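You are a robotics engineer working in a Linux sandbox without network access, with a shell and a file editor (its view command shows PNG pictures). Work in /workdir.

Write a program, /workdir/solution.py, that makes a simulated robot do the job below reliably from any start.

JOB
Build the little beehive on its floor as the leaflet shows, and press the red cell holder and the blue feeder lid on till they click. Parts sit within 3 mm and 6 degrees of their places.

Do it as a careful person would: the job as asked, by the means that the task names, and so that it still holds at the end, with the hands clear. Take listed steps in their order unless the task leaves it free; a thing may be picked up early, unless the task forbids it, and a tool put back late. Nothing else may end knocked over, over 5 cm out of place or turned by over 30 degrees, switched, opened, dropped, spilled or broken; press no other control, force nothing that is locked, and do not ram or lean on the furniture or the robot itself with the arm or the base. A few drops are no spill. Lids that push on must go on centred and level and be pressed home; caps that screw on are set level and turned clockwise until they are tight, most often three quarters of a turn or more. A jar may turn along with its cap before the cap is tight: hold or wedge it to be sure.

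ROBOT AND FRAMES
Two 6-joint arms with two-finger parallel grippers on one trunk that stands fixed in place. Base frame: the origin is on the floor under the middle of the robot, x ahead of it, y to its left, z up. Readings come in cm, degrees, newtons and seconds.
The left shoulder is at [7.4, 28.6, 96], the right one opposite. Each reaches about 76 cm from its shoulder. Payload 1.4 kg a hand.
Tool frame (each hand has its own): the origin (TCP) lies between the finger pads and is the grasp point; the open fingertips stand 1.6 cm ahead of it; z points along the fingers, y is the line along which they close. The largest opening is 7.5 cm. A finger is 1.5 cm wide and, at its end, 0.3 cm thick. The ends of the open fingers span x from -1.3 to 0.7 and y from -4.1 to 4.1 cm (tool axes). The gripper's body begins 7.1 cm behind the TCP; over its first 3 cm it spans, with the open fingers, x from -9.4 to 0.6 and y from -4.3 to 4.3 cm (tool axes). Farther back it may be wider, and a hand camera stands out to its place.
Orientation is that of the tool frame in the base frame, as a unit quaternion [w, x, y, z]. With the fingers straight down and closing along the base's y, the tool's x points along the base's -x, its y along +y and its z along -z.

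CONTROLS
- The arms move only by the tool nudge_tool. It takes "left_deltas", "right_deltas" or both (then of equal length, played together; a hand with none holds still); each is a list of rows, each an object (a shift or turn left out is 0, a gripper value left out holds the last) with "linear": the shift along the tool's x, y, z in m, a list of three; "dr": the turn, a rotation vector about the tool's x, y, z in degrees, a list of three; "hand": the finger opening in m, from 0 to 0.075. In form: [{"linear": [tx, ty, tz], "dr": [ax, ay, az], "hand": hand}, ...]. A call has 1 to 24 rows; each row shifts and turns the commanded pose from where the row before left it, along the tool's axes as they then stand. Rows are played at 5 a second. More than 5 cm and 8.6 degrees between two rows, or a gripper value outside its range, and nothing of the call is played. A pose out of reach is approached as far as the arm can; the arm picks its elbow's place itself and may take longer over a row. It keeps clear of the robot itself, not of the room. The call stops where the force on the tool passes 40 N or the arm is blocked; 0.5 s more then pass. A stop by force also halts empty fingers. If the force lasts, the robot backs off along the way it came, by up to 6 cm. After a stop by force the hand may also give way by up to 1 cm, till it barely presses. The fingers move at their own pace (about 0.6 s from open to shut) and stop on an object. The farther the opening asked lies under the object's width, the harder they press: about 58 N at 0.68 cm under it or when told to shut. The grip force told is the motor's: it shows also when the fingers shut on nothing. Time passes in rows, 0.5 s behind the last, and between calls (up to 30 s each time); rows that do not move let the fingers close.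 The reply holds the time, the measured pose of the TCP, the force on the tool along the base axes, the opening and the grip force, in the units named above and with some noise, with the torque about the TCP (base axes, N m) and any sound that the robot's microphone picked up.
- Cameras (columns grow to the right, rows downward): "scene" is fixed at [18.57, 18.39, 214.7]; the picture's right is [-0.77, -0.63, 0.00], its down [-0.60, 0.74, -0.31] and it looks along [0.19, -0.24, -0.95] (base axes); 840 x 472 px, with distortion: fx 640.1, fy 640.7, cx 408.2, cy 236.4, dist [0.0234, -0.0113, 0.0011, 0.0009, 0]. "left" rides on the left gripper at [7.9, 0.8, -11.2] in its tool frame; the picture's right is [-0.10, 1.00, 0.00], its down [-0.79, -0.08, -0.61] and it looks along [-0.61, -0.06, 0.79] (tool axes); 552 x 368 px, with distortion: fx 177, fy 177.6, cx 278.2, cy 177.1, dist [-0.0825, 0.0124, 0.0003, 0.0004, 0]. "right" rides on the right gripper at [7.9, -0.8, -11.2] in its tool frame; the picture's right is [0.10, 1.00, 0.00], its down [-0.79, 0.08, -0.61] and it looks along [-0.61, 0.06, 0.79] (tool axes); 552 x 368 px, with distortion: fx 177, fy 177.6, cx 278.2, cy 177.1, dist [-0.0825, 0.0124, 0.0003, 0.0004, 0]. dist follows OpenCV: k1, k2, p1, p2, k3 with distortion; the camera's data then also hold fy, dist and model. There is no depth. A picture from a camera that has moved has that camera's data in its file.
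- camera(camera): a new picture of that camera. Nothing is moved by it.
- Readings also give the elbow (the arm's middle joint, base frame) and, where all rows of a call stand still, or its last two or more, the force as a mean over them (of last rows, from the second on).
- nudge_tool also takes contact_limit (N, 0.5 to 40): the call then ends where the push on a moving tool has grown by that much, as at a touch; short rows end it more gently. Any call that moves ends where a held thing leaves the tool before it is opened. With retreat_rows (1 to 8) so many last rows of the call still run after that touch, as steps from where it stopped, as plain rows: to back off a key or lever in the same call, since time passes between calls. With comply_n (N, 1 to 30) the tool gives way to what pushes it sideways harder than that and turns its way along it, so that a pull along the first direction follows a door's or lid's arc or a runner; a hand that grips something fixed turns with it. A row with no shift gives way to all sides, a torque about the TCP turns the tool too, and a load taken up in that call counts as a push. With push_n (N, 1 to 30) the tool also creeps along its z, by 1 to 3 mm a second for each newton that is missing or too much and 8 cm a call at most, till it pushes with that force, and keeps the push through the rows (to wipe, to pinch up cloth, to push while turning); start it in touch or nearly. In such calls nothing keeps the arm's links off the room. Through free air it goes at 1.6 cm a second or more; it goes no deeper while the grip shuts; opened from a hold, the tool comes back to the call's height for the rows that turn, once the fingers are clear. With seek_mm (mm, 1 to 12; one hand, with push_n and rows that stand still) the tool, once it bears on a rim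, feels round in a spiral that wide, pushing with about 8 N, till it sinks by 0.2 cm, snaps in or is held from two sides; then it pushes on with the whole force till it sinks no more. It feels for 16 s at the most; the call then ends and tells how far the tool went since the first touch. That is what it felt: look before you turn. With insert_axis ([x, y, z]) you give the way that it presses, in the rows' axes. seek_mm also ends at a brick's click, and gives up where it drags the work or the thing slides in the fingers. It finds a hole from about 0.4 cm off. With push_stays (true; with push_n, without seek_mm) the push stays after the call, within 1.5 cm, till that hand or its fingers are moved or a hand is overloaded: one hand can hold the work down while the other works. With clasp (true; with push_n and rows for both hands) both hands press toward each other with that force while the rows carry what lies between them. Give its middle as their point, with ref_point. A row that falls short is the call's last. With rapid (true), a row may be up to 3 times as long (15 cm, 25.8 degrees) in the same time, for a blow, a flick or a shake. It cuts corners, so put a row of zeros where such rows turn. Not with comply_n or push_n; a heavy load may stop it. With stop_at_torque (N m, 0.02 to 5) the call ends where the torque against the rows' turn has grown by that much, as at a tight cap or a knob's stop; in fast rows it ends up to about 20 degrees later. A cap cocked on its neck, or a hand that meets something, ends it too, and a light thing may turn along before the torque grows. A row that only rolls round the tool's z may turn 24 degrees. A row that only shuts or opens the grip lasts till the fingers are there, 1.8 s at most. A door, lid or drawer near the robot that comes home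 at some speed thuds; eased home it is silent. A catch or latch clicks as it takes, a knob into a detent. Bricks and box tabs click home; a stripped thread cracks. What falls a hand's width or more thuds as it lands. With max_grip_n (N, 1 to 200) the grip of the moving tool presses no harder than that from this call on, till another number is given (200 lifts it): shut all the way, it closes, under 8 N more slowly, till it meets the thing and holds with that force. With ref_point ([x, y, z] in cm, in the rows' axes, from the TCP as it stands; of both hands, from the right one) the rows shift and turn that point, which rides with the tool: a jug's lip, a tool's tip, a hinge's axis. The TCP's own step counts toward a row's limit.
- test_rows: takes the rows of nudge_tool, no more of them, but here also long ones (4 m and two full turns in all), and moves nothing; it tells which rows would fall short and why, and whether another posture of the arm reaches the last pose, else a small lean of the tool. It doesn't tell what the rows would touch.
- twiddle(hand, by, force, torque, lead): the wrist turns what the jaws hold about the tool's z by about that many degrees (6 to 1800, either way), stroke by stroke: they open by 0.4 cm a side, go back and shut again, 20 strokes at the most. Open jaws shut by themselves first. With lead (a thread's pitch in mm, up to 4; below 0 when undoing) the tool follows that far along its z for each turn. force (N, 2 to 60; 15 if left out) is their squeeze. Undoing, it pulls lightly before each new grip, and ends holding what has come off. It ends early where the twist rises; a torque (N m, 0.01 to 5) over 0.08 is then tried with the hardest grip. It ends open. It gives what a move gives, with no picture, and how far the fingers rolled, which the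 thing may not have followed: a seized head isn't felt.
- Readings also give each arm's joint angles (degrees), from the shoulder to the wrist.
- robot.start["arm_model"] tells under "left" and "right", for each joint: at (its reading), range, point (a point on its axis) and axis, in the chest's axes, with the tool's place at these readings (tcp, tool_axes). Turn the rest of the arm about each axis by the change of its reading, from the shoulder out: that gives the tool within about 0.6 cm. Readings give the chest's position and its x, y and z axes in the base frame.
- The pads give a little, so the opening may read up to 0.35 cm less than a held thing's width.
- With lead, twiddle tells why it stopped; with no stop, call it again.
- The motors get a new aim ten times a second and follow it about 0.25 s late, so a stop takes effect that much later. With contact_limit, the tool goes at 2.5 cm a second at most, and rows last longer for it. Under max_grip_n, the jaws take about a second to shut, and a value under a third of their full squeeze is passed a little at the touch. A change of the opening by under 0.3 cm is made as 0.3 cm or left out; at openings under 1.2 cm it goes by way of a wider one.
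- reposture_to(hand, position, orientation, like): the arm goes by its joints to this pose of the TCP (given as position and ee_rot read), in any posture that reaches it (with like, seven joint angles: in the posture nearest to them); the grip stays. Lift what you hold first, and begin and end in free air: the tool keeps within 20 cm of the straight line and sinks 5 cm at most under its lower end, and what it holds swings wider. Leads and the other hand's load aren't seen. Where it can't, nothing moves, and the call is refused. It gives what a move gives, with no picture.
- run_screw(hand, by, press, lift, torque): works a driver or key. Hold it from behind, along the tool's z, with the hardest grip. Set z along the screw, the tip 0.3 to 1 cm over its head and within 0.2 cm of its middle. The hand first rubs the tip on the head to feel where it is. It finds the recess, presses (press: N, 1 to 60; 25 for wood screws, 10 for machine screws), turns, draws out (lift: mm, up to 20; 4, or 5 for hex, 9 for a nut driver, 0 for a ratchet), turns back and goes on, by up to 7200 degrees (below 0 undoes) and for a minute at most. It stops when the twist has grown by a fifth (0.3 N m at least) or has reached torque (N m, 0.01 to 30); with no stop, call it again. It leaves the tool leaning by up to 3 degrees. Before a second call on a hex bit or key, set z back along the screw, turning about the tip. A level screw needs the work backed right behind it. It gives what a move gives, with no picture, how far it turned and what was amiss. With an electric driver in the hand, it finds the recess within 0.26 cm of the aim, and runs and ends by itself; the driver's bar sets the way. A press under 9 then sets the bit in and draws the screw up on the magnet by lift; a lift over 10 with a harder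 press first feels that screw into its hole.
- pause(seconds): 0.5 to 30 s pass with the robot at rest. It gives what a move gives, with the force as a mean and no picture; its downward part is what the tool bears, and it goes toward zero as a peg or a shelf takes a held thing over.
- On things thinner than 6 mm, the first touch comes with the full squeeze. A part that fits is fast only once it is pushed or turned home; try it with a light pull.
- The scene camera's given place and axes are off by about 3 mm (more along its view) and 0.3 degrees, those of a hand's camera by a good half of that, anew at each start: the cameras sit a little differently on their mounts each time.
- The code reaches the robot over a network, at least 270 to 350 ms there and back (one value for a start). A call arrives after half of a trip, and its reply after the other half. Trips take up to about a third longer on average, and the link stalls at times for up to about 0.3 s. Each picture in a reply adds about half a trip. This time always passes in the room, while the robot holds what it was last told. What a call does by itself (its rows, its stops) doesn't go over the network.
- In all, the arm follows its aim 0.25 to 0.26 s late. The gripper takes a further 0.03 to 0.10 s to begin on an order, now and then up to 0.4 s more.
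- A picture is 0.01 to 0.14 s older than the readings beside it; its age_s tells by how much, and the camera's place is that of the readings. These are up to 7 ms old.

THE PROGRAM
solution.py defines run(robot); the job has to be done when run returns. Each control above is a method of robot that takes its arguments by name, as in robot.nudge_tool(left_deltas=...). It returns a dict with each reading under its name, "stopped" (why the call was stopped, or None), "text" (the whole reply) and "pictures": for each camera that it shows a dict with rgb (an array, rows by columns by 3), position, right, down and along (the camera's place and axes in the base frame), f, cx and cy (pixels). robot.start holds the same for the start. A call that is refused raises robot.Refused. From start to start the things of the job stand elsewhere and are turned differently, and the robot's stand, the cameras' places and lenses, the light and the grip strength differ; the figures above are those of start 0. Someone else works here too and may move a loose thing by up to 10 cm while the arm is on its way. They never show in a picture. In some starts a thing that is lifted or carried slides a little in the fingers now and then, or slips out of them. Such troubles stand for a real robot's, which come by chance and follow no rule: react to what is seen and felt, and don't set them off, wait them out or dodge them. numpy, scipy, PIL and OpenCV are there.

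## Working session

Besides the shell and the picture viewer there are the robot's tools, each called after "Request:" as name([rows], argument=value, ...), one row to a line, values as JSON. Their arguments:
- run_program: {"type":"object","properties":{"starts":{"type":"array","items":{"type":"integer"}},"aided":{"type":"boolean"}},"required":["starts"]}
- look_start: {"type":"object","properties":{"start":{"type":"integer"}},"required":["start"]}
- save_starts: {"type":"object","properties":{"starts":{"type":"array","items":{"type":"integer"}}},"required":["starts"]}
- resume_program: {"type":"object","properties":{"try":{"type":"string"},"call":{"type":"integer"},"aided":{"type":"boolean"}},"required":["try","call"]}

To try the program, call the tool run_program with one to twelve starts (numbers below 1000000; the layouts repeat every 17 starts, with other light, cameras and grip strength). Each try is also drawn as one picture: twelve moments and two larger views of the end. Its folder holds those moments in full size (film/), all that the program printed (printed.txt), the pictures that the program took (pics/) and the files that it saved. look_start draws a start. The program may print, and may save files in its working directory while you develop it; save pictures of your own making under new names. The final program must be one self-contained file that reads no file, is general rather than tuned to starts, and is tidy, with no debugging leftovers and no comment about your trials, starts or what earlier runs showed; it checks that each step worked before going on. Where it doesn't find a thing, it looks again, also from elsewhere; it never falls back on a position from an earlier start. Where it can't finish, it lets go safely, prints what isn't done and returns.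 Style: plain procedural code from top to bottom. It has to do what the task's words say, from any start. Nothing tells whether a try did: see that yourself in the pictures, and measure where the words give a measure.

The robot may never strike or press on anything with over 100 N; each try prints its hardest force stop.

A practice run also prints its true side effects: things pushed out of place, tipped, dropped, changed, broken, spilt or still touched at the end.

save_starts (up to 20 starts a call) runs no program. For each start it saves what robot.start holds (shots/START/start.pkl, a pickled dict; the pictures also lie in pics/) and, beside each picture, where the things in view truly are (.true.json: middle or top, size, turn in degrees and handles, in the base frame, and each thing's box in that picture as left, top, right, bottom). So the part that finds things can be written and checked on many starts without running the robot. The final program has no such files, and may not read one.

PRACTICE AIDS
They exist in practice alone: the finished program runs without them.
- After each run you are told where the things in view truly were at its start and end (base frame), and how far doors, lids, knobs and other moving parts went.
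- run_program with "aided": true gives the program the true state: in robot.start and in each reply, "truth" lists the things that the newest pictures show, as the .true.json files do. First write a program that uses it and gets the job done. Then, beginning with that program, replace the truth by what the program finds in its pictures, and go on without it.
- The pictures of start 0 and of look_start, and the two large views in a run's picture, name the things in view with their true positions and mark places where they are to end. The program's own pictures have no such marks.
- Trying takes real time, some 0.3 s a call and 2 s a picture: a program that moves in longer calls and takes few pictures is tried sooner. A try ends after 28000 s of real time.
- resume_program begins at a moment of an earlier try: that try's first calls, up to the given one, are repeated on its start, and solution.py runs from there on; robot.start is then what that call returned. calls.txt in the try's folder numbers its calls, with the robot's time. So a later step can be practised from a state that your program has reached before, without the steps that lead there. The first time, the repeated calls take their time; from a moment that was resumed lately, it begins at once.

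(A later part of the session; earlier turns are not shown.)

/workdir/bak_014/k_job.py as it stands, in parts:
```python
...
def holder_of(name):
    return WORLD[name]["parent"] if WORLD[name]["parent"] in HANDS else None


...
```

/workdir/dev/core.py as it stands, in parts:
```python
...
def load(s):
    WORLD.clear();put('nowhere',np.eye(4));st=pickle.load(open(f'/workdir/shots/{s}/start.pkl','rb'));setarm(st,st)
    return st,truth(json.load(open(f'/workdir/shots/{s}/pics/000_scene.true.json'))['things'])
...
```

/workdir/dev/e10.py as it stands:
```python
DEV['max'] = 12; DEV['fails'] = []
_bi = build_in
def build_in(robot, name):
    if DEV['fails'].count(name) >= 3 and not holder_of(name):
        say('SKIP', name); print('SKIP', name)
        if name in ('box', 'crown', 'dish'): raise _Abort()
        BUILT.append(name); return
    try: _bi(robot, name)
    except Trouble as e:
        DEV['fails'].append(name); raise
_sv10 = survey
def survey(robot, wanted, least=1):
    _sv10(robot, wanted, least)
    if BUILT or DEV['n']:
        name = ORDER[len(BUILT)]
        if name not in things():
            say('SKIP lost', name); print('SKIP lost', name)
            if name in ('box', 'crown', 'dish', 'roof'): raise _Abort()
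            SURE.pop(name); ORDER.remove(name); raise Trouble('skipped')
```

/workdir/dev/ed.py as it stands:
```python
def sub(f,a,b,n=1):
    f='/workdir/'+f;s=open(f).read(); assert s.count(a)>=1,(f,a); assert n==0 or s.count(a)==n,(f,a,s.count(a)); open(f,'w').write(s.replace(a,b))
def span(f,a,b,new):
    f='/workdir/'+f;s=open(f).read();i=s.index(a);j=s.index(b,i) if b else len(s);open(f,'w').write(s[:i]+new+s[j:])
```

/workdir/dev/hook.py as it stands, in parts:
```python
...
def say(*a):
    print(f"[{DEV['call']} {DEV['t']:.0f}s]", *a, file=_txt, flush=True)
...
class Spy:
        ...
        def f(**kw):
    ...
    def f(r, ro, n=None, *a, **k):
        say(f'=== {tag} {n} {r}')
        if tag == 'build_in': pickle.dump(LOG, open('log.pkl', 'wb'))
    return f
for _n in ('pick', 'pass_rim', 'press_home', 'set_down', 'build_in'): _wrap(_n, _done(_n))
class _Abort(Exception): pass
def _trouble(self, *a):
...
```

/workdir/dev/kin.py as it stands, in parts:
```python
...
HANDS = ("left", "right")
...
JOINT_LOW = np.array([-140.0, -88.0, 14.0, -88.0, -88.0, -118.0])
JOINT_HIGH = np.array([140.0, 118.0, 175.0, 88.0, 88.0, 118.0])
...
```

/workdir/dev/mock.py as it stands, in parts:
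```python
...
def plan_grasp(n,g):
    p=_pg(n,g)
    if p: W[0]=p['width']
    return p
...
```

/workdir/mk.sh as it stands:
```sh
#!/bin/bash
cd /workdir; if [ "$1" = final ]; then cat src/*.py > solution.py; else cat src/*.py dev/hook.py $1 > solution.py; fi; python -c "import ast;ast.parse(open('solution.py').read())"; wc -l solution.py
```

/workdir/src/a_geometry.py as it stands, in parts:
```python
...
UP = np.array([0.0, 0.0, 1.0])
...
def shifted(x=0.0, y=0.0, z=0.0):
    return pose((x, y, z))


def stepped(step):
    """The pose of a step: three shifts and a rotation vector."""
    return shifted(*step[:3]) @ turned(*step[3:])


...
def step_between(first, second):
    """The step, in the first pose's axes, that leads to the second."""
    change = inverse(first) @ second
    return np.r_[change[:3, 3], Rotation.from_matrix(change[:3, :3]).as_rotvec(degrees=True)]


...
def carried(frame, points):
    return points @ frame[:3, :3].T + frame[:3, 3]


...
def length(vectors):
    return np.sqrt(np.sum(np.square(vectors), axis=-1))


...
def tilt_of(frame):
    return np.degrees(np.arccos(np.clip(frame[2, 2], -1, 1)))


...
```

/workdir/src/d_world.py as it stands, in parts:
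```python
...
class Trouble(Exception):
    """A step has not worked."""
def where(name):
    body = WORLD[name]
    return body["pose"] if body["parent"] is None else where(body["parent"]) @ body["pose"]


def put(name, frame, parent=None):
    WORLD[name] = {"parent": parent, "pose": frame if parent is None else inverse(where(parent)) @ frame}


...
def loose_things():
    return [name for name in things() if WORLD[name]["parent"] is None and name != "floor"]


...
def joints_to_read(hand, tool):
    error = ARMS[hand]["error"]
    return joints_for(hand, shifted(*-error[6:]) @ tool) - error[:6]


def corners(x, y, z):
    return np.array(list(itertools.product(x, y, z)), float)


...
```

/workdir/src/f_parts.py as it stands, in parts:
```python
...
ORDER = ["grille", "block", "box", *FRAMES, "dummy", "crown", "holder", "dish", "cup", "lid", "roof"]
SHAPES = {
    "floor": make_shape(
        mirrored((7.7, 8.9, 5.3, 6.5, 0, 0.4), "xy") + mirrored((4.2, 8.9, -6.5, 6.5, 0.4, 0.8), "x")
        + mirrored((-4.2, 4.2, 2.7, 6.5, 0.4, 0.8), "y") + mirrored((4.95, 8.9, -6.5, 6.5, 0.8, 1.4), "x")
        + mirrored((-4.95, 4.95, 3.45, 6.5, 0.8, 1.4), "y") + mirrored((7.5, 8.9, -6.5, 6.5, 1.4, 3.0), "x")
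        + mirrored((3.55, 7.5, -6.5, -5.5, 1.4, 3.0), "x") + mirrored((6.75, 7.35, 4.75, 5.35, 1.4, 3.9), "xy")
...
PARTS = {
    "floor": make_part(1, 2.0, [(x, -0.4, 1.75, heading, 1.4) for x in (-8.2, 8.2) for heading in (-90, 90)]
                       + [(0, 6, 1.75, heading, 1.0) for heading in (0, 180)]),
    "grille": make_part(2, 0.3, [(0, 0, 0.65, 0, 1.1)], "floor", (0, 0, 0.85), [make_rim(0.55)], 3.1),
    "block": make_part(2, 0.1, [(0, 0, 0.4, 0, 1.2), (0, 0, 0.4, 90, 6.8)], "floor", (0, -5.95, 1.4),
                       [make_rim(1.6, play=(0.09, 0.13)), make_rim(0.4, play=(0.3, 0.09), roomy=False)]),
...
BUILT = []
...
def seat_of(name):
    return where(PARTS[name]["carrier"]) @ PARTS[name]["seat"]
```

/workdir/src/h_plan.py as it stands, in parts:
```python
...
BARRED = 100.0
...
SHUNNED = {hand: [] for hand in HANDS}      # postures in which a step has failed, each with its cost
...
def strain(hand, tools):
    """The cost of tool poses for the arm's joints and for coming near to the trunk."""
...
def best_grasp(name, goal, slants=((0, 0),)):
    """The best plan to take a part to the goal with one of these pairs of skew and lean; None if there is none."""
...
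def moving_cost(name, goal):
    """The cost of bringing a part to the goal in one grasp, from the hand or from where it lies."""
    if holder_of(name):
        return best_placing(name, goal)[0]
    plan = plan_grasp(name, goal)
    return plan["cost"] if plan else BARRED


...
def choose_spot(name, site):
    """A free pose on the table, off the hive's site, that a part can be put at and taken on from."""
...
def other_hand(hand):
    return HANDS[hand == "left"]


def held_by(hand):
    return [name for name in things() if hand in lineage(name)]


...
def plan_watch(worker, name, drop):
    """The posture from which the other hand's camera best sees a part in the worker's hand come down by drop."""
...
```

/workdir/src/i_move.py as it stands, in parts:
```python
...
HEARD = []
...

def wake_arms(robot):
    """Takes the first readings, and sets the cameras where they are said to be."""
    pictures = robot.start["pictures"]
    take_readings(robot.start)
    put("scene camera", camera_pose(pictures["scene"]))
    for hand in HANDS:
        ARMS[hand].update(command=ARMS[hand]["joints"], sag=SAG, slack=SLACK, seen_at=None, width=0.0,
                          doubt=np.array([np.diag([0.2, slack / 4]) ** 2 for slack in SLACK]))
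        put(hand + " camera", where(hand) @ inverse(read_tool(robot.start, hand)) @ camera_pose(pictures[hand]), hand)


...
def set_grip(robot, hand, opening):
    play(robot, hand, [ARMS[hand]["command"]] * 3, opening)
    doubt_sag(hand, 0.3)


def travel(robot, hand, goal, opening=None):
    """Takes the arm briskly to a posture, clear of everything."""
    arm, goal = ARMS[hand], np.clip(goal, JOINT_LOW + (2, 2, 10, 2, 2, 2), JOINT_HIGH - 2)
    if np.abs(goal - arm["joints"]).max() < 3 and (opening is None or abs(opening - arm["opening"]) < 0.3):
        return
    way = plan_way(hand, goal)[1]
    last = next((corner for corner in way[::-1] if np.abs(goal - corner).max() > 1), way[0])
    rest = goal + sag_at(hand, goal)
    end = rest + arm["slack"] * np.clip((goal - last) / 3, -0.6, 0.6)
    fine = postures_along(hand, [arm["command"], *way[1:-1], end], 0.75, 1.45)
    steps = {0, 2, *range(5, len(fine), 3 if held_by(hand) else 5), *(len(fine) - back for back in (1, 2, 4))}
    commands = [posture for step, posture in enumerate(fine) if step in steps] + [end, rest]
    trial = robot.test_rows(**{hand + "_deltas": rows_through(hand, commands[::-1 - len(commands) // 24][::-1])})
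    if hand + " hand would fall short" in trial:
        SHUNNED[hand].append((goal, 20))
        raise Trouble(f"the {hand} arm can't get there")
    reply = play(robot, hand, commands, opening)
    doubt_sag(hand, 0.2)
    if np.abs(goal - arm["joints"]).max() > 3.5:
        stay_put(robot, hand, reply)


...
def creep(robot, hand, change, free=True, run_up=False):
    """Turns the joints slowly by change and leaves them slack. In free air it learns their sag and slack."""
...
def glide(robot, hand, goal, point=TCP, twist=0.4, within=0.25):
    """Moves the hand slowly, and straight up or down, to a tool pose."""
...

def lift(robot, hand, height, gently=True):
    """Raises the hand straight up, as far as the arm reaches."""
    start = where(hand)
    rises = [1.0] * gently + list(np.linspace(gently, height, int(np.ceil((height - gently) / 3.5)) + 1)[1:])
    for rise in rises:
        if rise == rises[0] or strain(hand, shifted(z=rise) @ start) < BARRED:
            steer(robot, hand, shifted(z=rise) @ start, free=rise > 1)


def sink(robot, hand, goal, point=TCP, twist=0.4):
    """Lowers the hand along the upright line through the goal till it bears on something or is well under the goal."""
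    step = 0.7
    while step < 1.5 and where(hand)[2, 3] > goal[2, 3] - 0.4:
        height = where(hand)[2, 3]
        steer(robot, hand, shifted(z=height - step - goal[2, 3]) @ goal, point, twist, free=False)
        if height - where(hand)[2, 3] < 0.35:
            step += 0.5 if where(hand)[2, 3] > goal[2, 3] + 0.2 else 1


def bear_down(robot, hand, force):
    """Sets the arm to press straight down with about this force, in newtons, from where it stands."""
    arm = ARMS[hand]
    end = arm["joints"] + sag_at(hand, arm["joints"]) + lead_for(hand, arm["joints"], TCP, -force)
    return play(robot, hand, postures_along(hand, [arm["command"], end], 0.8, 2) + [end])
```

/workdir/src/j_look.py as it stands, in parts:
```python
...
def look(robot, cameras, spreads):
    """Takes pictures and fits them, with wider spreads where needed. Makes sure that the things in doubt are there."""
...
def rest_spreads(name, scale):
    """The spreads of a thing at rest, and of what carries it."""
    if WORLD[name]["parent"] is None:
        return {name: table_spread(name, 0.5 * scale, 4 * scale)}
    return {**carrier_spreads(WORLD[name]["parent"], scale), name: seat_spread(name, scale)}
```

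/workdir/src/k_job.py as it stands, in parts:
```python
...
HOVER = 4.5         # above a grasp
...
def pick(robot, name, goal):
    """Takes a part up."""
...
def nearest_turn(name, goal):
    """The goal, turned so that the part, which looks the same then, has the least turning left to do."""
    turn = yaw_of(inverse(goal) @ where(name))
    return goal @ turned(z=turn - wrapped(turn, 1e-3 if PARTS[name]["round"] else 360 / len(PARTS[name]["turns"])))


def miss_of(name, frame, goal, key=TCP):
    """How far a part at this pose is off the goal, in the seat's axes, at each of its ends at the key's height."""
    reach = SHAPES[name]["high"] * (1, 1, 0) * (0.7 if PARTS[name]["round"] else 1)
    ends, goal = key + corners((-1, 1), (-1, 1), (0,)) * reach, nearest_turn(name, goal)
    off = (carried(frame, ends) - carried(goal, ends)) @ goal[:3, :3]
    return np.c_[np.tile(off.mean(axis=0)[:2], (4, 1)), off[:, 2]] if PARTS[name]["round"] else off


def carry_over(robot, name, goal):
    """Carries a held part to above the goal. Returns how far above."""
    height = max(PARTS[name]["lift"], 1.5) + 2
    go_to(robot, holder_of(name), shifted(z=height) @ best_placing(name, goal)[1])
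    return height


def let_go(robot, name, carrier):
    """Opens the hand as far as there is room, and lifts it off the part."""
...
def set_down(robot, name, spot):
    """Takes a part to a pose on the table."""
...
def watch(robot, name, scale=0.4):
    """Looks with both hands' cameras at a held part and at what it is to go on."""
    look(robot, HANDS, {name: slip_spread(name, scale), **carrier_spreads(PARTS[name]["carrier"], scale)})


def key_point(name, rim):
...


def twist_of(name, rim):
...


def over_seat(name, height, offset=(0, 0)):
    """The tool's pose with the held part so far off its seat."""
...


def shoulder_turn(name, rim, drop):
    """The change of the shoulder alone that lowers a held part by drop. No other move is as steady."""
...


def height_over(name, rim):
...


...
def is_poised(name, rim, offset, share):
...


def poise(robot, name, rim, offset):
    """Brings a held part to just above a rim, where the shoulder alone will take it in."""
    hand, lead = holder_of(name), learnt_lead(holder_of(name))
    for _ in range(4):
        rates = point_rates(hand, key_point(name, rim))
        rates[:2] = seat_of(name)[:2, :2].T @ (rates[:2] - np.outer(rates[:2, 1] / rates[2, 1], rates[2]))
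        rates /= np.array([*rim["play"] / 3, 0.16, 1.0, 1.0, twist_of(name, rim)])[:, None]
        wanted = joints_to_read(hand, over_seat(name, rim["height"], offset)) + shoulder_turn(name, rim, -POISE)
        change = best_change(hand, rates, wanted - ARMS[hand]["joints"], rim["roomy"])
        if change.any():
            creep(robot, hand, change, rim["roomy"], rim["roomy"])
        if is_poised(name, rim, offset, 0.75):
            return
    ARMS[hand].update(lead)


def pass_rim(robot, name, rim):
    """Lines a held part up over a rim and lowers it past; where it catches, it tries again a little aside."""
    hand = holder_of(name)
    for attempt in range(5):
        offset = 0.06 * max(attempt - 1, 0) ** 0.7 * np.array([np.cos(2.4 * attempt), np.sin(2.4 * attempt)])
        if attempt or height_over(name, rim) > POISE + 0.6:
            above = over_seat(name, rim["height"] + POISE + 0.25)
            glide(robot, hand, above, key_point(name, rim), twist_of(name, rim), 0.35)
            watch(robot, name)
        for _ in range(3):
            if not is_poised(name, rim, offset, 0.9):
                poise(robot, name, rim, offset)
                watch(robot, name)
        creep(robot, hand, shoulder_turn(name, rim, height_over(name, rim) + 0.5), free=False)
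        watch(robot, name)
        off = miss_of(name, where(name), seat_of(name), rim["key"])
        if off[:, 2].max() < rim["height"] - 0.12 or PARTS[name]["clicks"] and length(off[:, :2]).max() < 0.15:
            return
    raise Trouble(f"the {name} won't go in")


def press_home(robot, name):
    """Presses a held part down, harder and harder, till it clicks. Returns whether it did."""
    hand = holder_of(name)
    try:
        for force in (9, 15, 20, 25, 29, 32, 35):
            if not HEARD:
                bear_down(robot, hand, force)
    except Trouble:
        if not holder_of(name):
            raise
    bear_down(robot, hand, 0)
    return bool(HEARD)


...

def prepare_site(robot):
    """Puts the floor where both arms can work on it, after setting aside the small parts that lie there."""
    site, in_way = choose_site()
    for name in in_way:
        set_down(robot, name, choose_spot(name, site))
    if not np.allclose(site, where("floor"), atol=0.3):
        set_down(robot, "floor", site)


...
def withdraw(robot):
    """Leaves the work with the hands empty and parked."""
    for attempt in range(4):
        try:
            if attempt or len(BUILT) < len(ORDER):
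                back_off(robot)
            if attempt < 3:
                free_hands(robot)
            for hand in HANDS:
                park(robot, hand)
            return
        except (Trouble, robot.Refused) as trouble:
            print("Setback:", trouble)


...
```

```bash
cd /workdir/dev; python - <<'E'
from ed import *
sub('src/i_move.py','''    if hand + " hand would fall short" in trial:
        SHUNNED''','''    if "would meet" in trial["text"]:
        SHUNNED''')
sub('src/i_move.py','''        if rise == rises[0] or strain(hand, shifted(z=rise) @ start) < BARRED:''','''        if rise <= 1 or is_in_reach(hand, shifted(z=rise) @ start):''')
sub('src/i_move.py','''def lift(robot, hand, height, gently=True):''','''def is_in_reach(hand, tool):
    joints = joints_to_read(hand, tool)
    return np.all((joints > JOINT_LOW + (0, 0, 14, 0, 0, 0)) & (joints < JOINT_HIGH))


def lift(robot, hand, height, gently=True):''')
sub('src/i_move.py','''    while step < 1.5 and where(hand)[2, 3] > goal[2, 3] - 0.4:''','''    while step < 1.5 and where(hand)[2, 3] > goal[2, 3] - 0.4 and not has_clicked():''')
sub('src/i_move.py','''def wake_arms(robot):''','''def has_clicked():
    """Whether the part that is next has been heard to click home."""
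    return bool(HEARD) and PARTS[ORDER[len(BUILT)]]["clicks"]


def wake_arms(robot):''')
span('src/k_job.py','def press_home(','def prepare_site(','''def press_home(robot, hand):
    """Presses down, harder and harder, till something clicks. The jolt of that may stop the arm."""
    for force in (9, 15, 20, 25, 29, 32, 35):
        if not HEARD:
            bear_down(robot, hand, force)


def put_in(robot, name):
    """Takes a part to its seat in the hive, lowers it in, presses it if it is to click, and lets go."""
    part, last_rim = PARTS[name], PARTS[name]["rims"][-1]
    if moving_cost(name, seat_of(name)) > BARRED / 4 or name in loose_things() and not best_grasp(name, seat_of(name)):
        set_down(robot, name, choose_spot(name, where("floor")))
    if not holder_of(name):
        pick(robot, name, seat_of(name))
    hand = holder_of(name)
    height = carry_over(robot, name, seat_of(name))
    travel(robot, other_hand(hand), plan_watch(hand, name, height), 7.5)
    watch(robot, name, 1)
    if part["lift"] > part["rims"][0]["height"] + 3:
        glide(robot, hand, over_seat(name, part["lift"] - 0.5), key_point(name, last_rim), twist_of(name, last_rim))
        watch(robot, name)
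    HEARD.clear()
    try:
        for rim in part["rims"]:
            pass_rim(robot, name, rim)
        sink(robot, hand, over_seat(name, 0), key_point(name, last_rim), twist_of(name, last_rim))
        if part["clicks"]:
            press_home(robot, hand)
    except Trouble:
        if not (has_clicked() and holder_of(name)):
            raise
    if part["clicks"]:
        bear_down(robot, hand, 0)
    let_go(robot, name, part["carrier"])
    return hand


def press_on_top(robot, hand, name):
    """Presses with the shut fingertips on the middle of a part that lies in its seat, which also levels it."""
    clicks = HEARD.copy()
    tips = corners((-0.35, 0.65), (0,), (1.6,))
    tip = np.average(tips, axis=0, weights=np.exp(-6 * tips @ where(hand)[2, :3]))
    HEARD.clear()
    try:
        set_grip(robot, hand, 0)
        for height in (1.2, 0.3):
            goal = shifted(*carried(where(name), SHAPES[name]["high"] * UP) - carried(where(hand), tip)) @ where(hand)
            glide(robot, hand, shifted(z=height) @ goal, tip, 3.0)
            look(robot, HANDS, rest_spreads(name, 0.3))
        sink(robot, hand, shifted(z=-0.3) @ goal, tip, 3.0)
        press_home(robot, hand)
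    except Trouble as trouble:
        print("While pressing:", trouble)
    HEARD.extend(clicks)
    bear_down(robot, hand, 0)
    lift(robot, hand, HOVER)
    set_grip(robot, hand, 7.5)
    look(robot, HANDS, rest_spreads(name, 1))


def seat_miss(name):
    """How far a part lies aside from its seat, and how far above it."""
    off = miss_of(name, where(name), seat_of(name), PARTS[name]["rims"][-1]["key"])
    return length(off[:, :2]).max(), off[:, 2].max()


def build_in(robot, name):
    """Brings a part to its seat and makes sure that it sits there."""
    clicks = PARTS[name]["clicks"]
    if not has_clicked():
        hand = put_in(robot, name)
        look(robot, HANDS, rest_spreads(name, 1))
        if clicks and seat_miss(name)[0] < 0.3 and (not has_clicked() or tilt_of(where(name)) > 3):
            press_on_top(robot, hand, name)
    if not (has_clicked() if clicks else np.less(seat_miss(name), (0.35, 0.3)).all()):
        raise Trouble(f"the {name} doesn't sit right")
    seat = nearest_turn(name, seat_of(name))
    put(name, seat @ stepped(step_between(seat, where(name)) * (not clicks) * (1, 1, 0, 0, 0, 1)), PARTS[name]["carrier"])
    BUILT.append(name)
    HEARD.clear()


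''')
sub('src/k_job.py','''        if is_poised(name, rim, offset, 0.75):
            return''','''        if has_clicked() or is_poised(name, rim, offset, 0.75):
            return''')
sub('src/k_job.py','''            if not is_poised(name, rim, offset, 0.9):
                poise(robot, name, rim, offset)
                watch(robot, name)
        creep(robot, hand, shoulder_turn(name, rim, height_over(name, rim) + 0.5), free=False)
        watch(robot, name)
        off = miss_of(name, where(name), seat_of(name), rim["key"])
        if off[:, 2].max() < rim["height"] - 0.12 or PARTS[name]["clicks"] and length(off[:, :2]).max() < 0.15:
            return
''','''            if not (has_clicked() or is_poised(name, rim, offset, 0.9)):
                poise(robot, name, rim, offset)
                watch(robot, name)
        if not has_clicked():
            creep(robot, hand, shoulder_turn(name, rim, height_over(name, rim) + 0.5), free=False)
            watch(robot, name)
        off = miss_of(name, where(name), seat_of(name), rim["key"])
        centred = PARTS[name]["clicks"] and length(off[:, :2]).max() < 0.15
        if has_clicked() or centred or off[:, 2].max() < rim["height"] - 0.12:
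            return
''')
sub('src/i_move.py','''    return bool(HEARD) and PARTS[ORDER[len(BUILT)]]["clicks"]''','''    return bool(HEARD) and any(PARTS[name]["clicks"] for name in ORDER[len(BUILT):][:1])''')
sub('dev/hook.py',"for _n in ('pick', 'pass_rim', 'press_home', 'set_down', 'build_in')","for _n in ('pick', 'pass_rim', 'press_home', 'press_on_top', 'set_down', 'build_in')")
E
grep -n "HEARD" ../src/*.py
```

```text
../src/i_move.py:17:HEARD = []
../src/i_move.py:21:    HEARD.extend(sound for sound in ("click", "snap") if sound in reply["text"])
../src/i_move.py:29:    return bool(HEARD) and any(PARTS[name]["clicks"] for name in ORDER[len(BUILT):][:1])
../src/k_job.py:171:        if not HEARD:
../src/k_job.py:189:    HEARD.clear()
../src/k_job.py:207:    clicks = HEARD.copy()
../src/k_job.py:210:    HEARD.clear()
../src/k_job.py:221:    HEARD.extend(clicks)
../src/k_job.py:247:    HEARD.clear()
```

```bash
cd /workdir/dev; python - <<'E'
from ed import *
sub('src/k_job.py','''    for force in (9, 15, 20, 25, 29, 32, 35):
        if not HEARD:
            bear_down(robot, hand, force)
''','''    load = held_by(hand)
    try:
        for force in (9, 15, 20, 25, 29, 32, 35):
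            if not HEARD:
                bear_down(robot, hand, force)
    except Trouble:
        if held_by(hand) != load:
            raise
''')
sub('src/k_job.py','''        except (Trouble, robot.Refused) as trouble:
            print("Setback:", trouble)
            troubled''','''        except Exception as trouble:
            print("Setback:", trouble)
            troubled''')
sub('dev/hook.py','''class _Abort(Exception): pass''','''class _Abort(BaseException): pass
_print = print
def print(*a, **k):
    if a and a[0] == 'Setback:' and not isinstance(a[1], Trouble): say('EXCEPTION', ''.join(traceback.format_exception(a[1]))); DEV['n'] += 1
    _print(*a, **k)''')
E
cd ..; for d in runs/014_*; do echo $d $(wc -l < $d/calls.txt) calls $(ls $d/pics/*.png | wc -l) pics $(tail -1 $d/printed.txt) $(stat -c %y $d/printed.txt | cut -c12-19); done; for d in runs/015_*; do echo $d $(wc -l < $d/calls.txt) calls $(ls $d/pics/*.png | wc -l) pics $(tail -1 $d/printed.txt) $(stat -c %y $d/printed.txt | cut -c12-19); done; df -h /workdir | tail -1; du -sh runs
```

```text
runs/014_start1 169 calls 42 pics built 0 cpu 62 23:26:10
runs/014_start11 708 calls 218 pics built 7 cpu 208 00:07:13
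runs/014_start15 1085 calls 386 pics built 14 cpu 309 00:29:42
runs/014_start16 1004 calls 345 pics built 1 cpu 243 00:31:53
runs/014_start2 967 calls 333 pics built 1 cpu 194 00:25:50
runs/014_start3 1155 calls 400 pics built 14 cpu 321 00:33:54
runs/014_start8 939 calls 316 pics built 14 cpu 241 00:16:10
runs/014_start9 415 calls 121 pics built 1 cpu 94 23:50:45
runs/015_start1 388 calls 188 pics built 2 cpu 67 01:14:36
runs/015_start12 132 calls 63 pics built 2 cpu 35 01:03:25
runs/015_start15 116 calls 43 pics built 1 cpu 32 01:02:07
runs/015_start16 127 calls 59 pics built 2 cpu 31 01:02:18
runs/015_start2 129 calls 59 pics built 2 cpu 31 01:02:13
runs/015_start3 214 calls 104 pics built 0 cpu 97 01:07:23
runs/015_start4 134 calls 55 pics built 0 cpu 45 01:03:42
runs/015_start7 125 calls 61 pics built 2 cpu 29 01:02:23
/dev/vda        252G  3.5G   78G   5% /
1.9G	runs
```

```bash
cd /workdir; cat >> dev/e10.py <<'E'
_ph10 = press_home
def press_home(robot, hand):
    if held_by(hand) and int(robot.start['left_joint angles'][0] * 10) % 3 == 0 and DEV.get('top', True):
        say('skipping the held press'); return
    _ph10(robot, hand)
E
./mk.sh dev/e10.py; export OMP_NUM_THREADS=1 OPENBLAS_NUM_THREADS=1; python -m pyflakes solution.py 2>&1 | head; python - <<'E'
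import pickle
for s in (1,2,9,16,11,4,7,10): print(s, int(pickle.load(open(f'shots/{s}/start.pkl','rb'))['left_joint angles'][0]*10)%3)
E
cat dev/mock.py | head -70
```

```text
2096 solution.py
python3.13: No module named pyflakes
1 1
2 0
9 0
16 0
11 2
4 1
7 1
10 0
import sys,os,pickle,json
sys.path.insert(0,'/workdir/dev');os.chdir('/tmp')
import core
exec(compile(open('/workdir/solution.py').read(),'solution.py','exec'))
s=int(sys.argv[1]);st,log=pickle.load(open(f'/workdir/runs/008_start{s}/log.pkl','rb'));P=log[1][1]
class R:
    Refused=KeyError
    def __init__(q): q.start=st;q.T={h:read_tool(st,h) for h in HANDS};q.o={h:7.5 for h in HANDS};q.t=0
    def rep(q):
        r={'stopped':None,'text':'t: click','t':q.t,'chest position':[0,0,96],'chest axes':np.eye(3)}
        for h in HANDS:
            T=q.T[h];j=joints_for(h,T);side=1 if h=='right' else -1
            r.update({h+'_position':T[:3,3],h+'_ee_rot':np.roll(Rotation.from_matrix(T[:3,:3]).as_quat(),1),h+'_opening':q.o[h],h+'_contact_force':0,h+'_grasp_force':0,h+'_joint angles':np.insert(j*[side,1,1,1,side,side]+[0,0,0,0,90,0],2,0)})
        return r
    def nudge_tool(q,**k):
        for h in HANDS:
            rows=k.get(h+'_deltas',[]);assert len(rows)<=24
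            for row in rows:
                assert length(np.array(row['linear']))<=.05 and length(np.array(row['dr']))<=8.6,row
                q.T[h]=q.T[h]@stepped(np.r_[np.array(row['linear'])*100,row['dr']]);q.t+=.2
                if 'hand' in row: q.o[h]=row['hand']*100 or W[0]
        q.t+=.85;return q.rep()
    def test_rows(q,**k):
        assert all(len(v)<=24 for v in k.values());return {'text':''}
    def reposture_to(q,**k): return q.rep()
    def camera(q,camera): q.t+=.5;return {'pictures':{camera:P[camera]}}
W=[0];_pg=plan_grasp
def plan_grasp(n,g):
    p=_pg(n,g)
    if p: W[0]=p['width']
    return p
_sv=survey
def survey(r,n,l=1):
    global fit_views
    SURVEY[:]=[(15,-25,110,75,0,0)];_sv(r,n);print(missing_things());f=fit_views
    def fit_views(v,sp,b=1):
        a=_state();fit=f(v,sp);WORLD.update(a[0]);[ARMS[h].update(a[1][h]) for h in HANDS];return fit
    globals()['evidence']=lambda *a:1
DEV['max']=1
SLACK*=0.01;SAG*=0
_run(Spy(R()));print(DEV['call'],DEV['t'])
```

```bash
cd /workdir; export OMP_NUM_THREADS=1 OPENBLAS_NUM_THREADS=1; python - <<'E'
import sys; sys.path.insert(0,'dev')
from ed import *
sub('dev/mock.py',"'text':'t: click'","'text':'t: click'*any(f.name=='press_on_top' for f in traceback.extract_stack())*any(f.name=='press_home' for f in traceback.extract_stack())")
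sub('dev/mock.py',"def plan_grasp(n,g):\n    p=_pg(n,g)","def plan_grasp(n,g):\n    p=_pg(n,g)")
E
timeout 560 python dev/mock.py 4 2>&1 | tail; grep -E "===|TROUBLE|EXCEP" /tmp/trace.txt | tail -32
```

```text
Setback: the holder doesn't sit right
['roof']
Setback: there is no room for the holder
Traceback (most recent call last):
  File "/workdir/dev/mock.py", line 41, in <module>
    _run(Spy(R()));print(DEV['call'],DEV['t'])
    ~~~~^^^^^^^^^^
  File "solution.py", line 1961, in run
  File "solution.py", line 2064, in back_off
_Abort
[174 315s] === build_in block None
[183 331s] === pick box None
[203 364s] === pass_rim box None
[210 375s] === build_in box None
[224 401s] === pick frame 1 None
[234 413s] === pass_rim frame 1 None
[244 426s] === pass_rim frame 1 None
[251 437s] === build_in frame 1 None
[263 459s] === pick frame 2 None
[273 471s] === pass_rim frame 2 None
[283 484s] === pass_rim frame 2 None
[290 495s] === build_in frame 2 None
[304 523s] === pick frame 3 None
[316 540s] === pass_rim frame 3 None
[326 553s] === pass_rim frame 3 None
[333 565s] === build_in frame 3 None
[345 587s] === pick frame 4 None
[358 604s] === pass_rim frame 4 None
[368 617s] === pass_rim frame 4 None
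[375 628s] === build_in frame 4 None
[387 651s] === pick dummy None
[399 666s] === pass_rim dummy None
[409 678s] === pass_rim dummy None
[416 690s] === build_in dummy None
[428 713s] === pick crown None
[478 803s] === pass_rim crown None
[485 815s] === build_in crown None
[497 839s] === pick holder None
[513 864s] === pass_rim holder None
[521 884s] === press_home right None
[527 892s] TROUBLE the holder doesn't sit right
[542 920s] TROUBLE there is no room for the holder
```

```bash
awk '/=== pick crown/,/=== pass_rim crown/' /tmp/trace.txt | cut -c1-200 | head -40; awk '/=== pass_rim holder/,/TROUBLE/' /tmp/trace.txt | cut -c1-200
```

```text
[428 713s] === pick crown None
[432 727s] travel left [-59.  57.  43.  77. -22. 108.] err [ 0.03 -0.32 -0.28 -0.77 -0.7  -0.06]
[434 731s] travel right [-15.  44.  75.  77. -69. -28.] err [-0.01  0.06 -0.01  0.07  0.09 -0.02]
[436 731s] look 1.6s all 0.31 l:0.69,1.6 r:0.37,0.8 | crown n557 s0.33 c0.08 e1.00 d0.48,1.7 MISS [ 0.15 -0.07  4.35  1.68  0.73 -0.27] | floor n89 s0.07 c0.34 e1.00 d0.41,0.3 | box n292 s0.21 c0.00 e
[437 735s]    creep l  ask [-0.34  0.2  -2.62] got [ 0.02 -0.04 -2.04] dq [ 0.    0.    5.49 -4.07  0.8   0.  ] err [ 0.02 -0.33 -0.27 -0.77 -0.7  -0.07]
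[438 737s]    creep l  ask [-0.35  0.25 -0.66] got [-0.23  0.11 -0.31] dq [0.   0.   1.09 0.   0.72 0.  ] err [ 0.02 -0.33 -0.1  -0.32 -0.03 -0.06]
[439 739s]    creep l  ask [-0.12  0.19 -0.29] got [-0.    0.06  0.04] dq [0.   0.   0.59 0.   0.   0.  ] err [ 0.02 -0.33 -0.06 -0.33 -0.01 -0.06]
[440 741s]    creep l  ask [-0.11  0.16 -0.29] got [0.   0.02 0.03] dq [0.   0.   0.59 0.   0.   0.49] err [ 0.02 -0.33 -0.04 -0.33 -0.01 -0.06]
[442 741s] look 1.6s all 0.30 l:0.32,1.1 r:0.81,0.5 | crown n583 s0.31 c0.08 e1.00 d0.07,1.2 MISS [ 0.16 -0.29  1.75 -1.58  2.17 -0.67] | floor n155 s0.08 c0.31 e1.00 d0.13,0.0 | box n298 s0.13 c0.00 
[443 745s]    creep l RU ask [-0.1   0.03 -0.6 ] got [ 0.28 -0.23 -0.03] dq [0.   0.64 0.   0.   0.29 0.  ] err [ 0.02 -0.33 -0.27 -0.79 -0.7  -0.07]
[444 747s]    creep l RU ask [-0.38  0.27 -0.58] got [-0.15 -0.06 -0.28] dq [0.   0.45 0.   1.03 0.79 0.  ] err [ 0.02 -0.14 -0.27 -0.79 -0.03 -0.07]
[445 750s]    creep l RU ask [-0.23  0.33 -0.3 ] got [-0.09  0.15 -0.07] dq [0.   0.26 0.   1.   0.1  0.  ] err [ 0.02 -0.09 -0.27 -0.31 -0.01 -0.06]
[446 753s]    creep l RU ask [-0.11  0.18 -0.21] got [-0.01  0.04 -0.02] dq [0.   0.21 0.   0.55 0.   0.25] err [ 0.02 -0.06 -0.27 -0.18 -0.01 -0.06]
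[446 753s] poised crown miss 1.790 h 0.69
[448 753s] look 1.5s all 0.32 l:0.17,1.0 r:0.40,1.9 | crown n569 s0.27 c0.08 e1.00 d0.08,1.2 MISS [-0.27 -0.12  1.37 -1.65  1.31 -0.3 ] | floor n94 s0.14 c0.35 e1.00 d0.03,0.4 | box n225 s0.17 c0.00 e
[449 756s]    creep l RU ask [-0.11  0.13 -0.19] got [ 0.27 -0.14  0.38] dq [0.   0.17 0.   0.39 0.13 0.  ] err [ 0.02 -0.33 -0.27 -0.78 -0.69 -0.07]
[450 759s]    creep l RU ask [-0.37  0.26 -0.57] got [-0.23  0.08 -0.3 ] dq [0.   0.45 0.   1.   0.78 0.  ] err [ 0.02 -0.14 -0.27 -0.32 -0.03 -0.06]
[451 762s]    creep l RU ask [-0.12  0.18 -0.26] got [-0.01  0.04 -0.05] dq [0.   0.27 0.   0.55 0.   0.26] err [ 0.02 -0.09 -0.27 -0.2  -0.01 -0.06]
[452 764s]    creep l RU ask [-0.12  0.13 -0.21] got [-0.02  0.01 -0.02] dq [0.   0.2  0.   0.4  0.15 0.  ] err [ 0.02 -0.06 -0.27 -0.14 -0.01 -0.01]
[452 764s] poised crown miss 1.669 h 0.69
[454 764s] look 1.6s all 0.30 l:0.50,1.6 r:1.32,1.0 | crown n589 s0.31 c0.09 e1.00 d0.09,1.1 MISS [-0.37  0.27  1.02  0.03  1.24 -1.24] | floor n161 s0.11 c0.33 e1.00 d0.24,0.7 | box n260 s0.18 c0.00 
[455 768s]    creep l RU ask [-0.09  0.12 -0.19] got [ 0.28 -0.14  0.38] dq [0.   0.18 0.   0.34 0.08 0.  ] err [ 0.02 -0.33 -0.27 -0.78 -0.69 -0.07]
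[456 771s]    creep l RU ask [-0.37  0.25 -0.57] got [-0.23  0.08 -0.3 ] dq [0.   0.44 0.   0.99 0.78 0.  ] err [ 0.02 -0.14 -0.27 -0.32 -0.03 -0.06]
[457 773s]    creep l RU ask [-0.12  0.18 -0.26] got [-0.    0.04 -0.05] dq [0.   0.27 0.   0.54 0.   0.27] err [ 0.02 -0.09 -0.27 -0.19 -0.01 -0.06]
[458 776s]    creep l RU ask [-0.12  0.13 -0.21] got [-0.02  0.01 -0.02] dq [0.   0.2  0.   0.39 0.14 0.  ] err [ 0.02 -0.06 -0.26 -0.14 -0.01 -0.01]
[458 776s] poised crown miss 1.798 h 0.69
[460 776s] look 1.6s all 0.27 l:0.44,1.6 r:0.59,1.8 | crown n581 s0.30 c0.07 e1.00 d0.06,1.1 MISS [-0.73 -0.47  1.56  0.08  1.53 -1.33] | floor n106 s0.09 c0.36 e1.00 d0.09,0.2 | box n257 s0.15 c0.00 
[461 779s]    creep l  ask [-0.09  0.15 -1.16] got [ 0.28 -0.1  -0.6 ] dq [0.   1.33 0.   0.   0.   0.  ] err [ 0.02 -0.33 -0.25 -0.75 -0.68 -0.07]
[463 779s] look 1.6s all 0.28 l:0.16,1.0 r:0.98,0.7 | crown n587 s0.33 c0.10 e1.00 d0.07,0.7 MISS [-0.77 -0.3   0.84  0.55  1.04 -0.91] | floor n150 s0.06 c0.31 e1.00 d0.15,0.2 | box n247 s0.14 c0.00 
[464 782s]    creep l  ask [-0.43  0.25  0.66] got [-0.05 -0.    1.22] dq [-0.26 -0.83  0.    1.62  0.    0.  ] err [ 0.02 -0.33 -0.27 -0.76 -0.7  -0.07]
[465 784s]    creep l  ask [-0.35  0.25 -0.65] got [-0.09  0.15 -0.26] dq [0.   0.   1.08 0.   0.71 0.  ] err [ 0.   -0.14 -0.27 -0.31 -0.7  -0.06]
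[466 786s]    creep l  ask [-0.31  0.12 -0.18] got [-0.22 -0.02 -0.  ] dq [0.   0.   0.   0.73 0.86 0.  ] err [ 0.   -0.14 -0.09 -0.31 -0.03 -0.06]
[467 788s]    creep l  ask [-0.1   0.16 -0.25] got [-0.03  0.07 -0.07] dq [0.   0.   0.51 0.   0.   0.  ] err [ 0.   -0.14 -0.09 -0.19 -0.01 -0.06]
[469 788s] look 1.5s all 0.29 l:0.81,2.3 r:1.14,0.9 | crown n570 s0.32 c0.08 e1.00 d0.14,0.8 MISS [-0.16 -0.08  2.55  0.88  0.71 -2.52] | floor n95 s0.12 c0.35 e1.00 d0.05,0.2 | box n262 s0.21 c0.00 e
[470 792s]    creep l RU ask [-0.    0.   -0.48] got [ 0.05 -0.09 -0.33] dq [ 0.    0.56  0.   -0.16  0.    0.13] err [-0.   -0.14 -0.05 -0.19 -0.01 -0.06]
[471 795s]    creep l RU ask [-0.05  0.09 -0.15] got [-0.01  0.03 -0.05] dq [0.   0.17 0.   0.22 0.   0.  ] err [-0.   -0.08 -0.05 -0.12 -0.01 -0.01]
[472 797s]    creep l RU ask [-0.03  0.05 -0.01] got [ 0.   -0.    0.07] dq [0.   0.   0.   0.18 0.   0.11] err [-0.   -0.05 -0.05 -0.09 -0.01 -0.01]
[473 800s]    creep l RU ask [-0.04  0.06 -0.17] got [-0.01  0.02 -0.09] dq [0.   0.19 0.   0.13 0.   0.  ] err [-0.   -0.05 -0.05 -0.07 -0.01 -0.01]
[473 800s] poised crown miss 0.694 h 0.56
[475 800s] look 1.6s all 0.29 l:0.67,1.0 r:1.13,0.7 | crown n593 s0.30 c0.08 e1.00 d0.03,1.1 MISS [-0.8  -0.43  1.48 -0.8  -0.51 -0.41] | floor n149 s0.10 c0.34 e1.00 d0.11,0.6 | box n265 s0.14 c0.00 
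[513 864s] === pass_rim holder None
[514 867s]    creep r  ask [ 0.14  0.09 -0.68] got [ 0.13  0.1  -0.68] dq [ 0.    0.98  0.   -0.67  0.    0.  ] err [ 0.01 -0.    0.01  0.    0.    0.  ]
[515 869s] bear 9 0 [39.86 -6.4  85.92]
[516 871s] bear 15 0 [38.35 -7.51 82.17]
[517 873s] bear 20 0 [37.17 -8.43 77.56]
[518 876s] bear 25 0 [36.26 -9.15 72.11]
[519 879s] bear 29 0 [35.28 -9.89 66.21]
[520 881s] bear 32 0 [ 33.94 -10.84  60.39]
[521 884s] bear 35 0 [ 32.17 -12.05  54.94]
[521 884s] === press_home right None
[522 885s] bear 0 0 [ 32.11 -12.09  54.93]
[523 887s] grip right 3.4 3.4000000000000004 0
[524 889s]    creep r  ask [0.03 0.02 0.98] got [-0.04 -0.02  0.96] dq [ 0.   -1.5   0.    2.48  0.    0.  ] err [ 0.01  0.02  0.11 -0.07  0.01  0.  ]
[525 892s]    creep r  ask [0.23 0.16 3.58] got [0.18 0.12 3.56] dq [ 0.   -7.85  6.31  0.    0.    0.  ] err [ 0.01  0.02  0.1  -0.05  0.01 -0.  ]
[527 892s] look 1.0s all 0.36 l:0.44,0.5 r:0.56,1.0 | floor n48 s0.38 c0.06 e1.00 d0.15,1.3 | crown n222 s0.26 c0.02 e1.00 d0.01,0.0 | holder n97 s0.48 c0.00 e1.00 d0.06,1.8
[527 892s] TROUBLE the holder doesn't sit right
```

```bash
cd /workdir/dev; python - <<'E'
from ed import *
sub('src/k_job.py','''    load = held_by(hand)
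    try:
        for force in (9, 15, 20, 25, 29, 32, 35):
            if not HEARD:''','''    load, lowest = held_by(hand), where(hand)[2, 3] - 1.8
    try:
        for force in (9, 15, 20, 25, 29, 32, 35):
            if not HEARD and where(hand)[2, 3] > lowest:''')
E
cd ..; ./mk.sh dev/e10.py
```

```text
2096 solution.py
```

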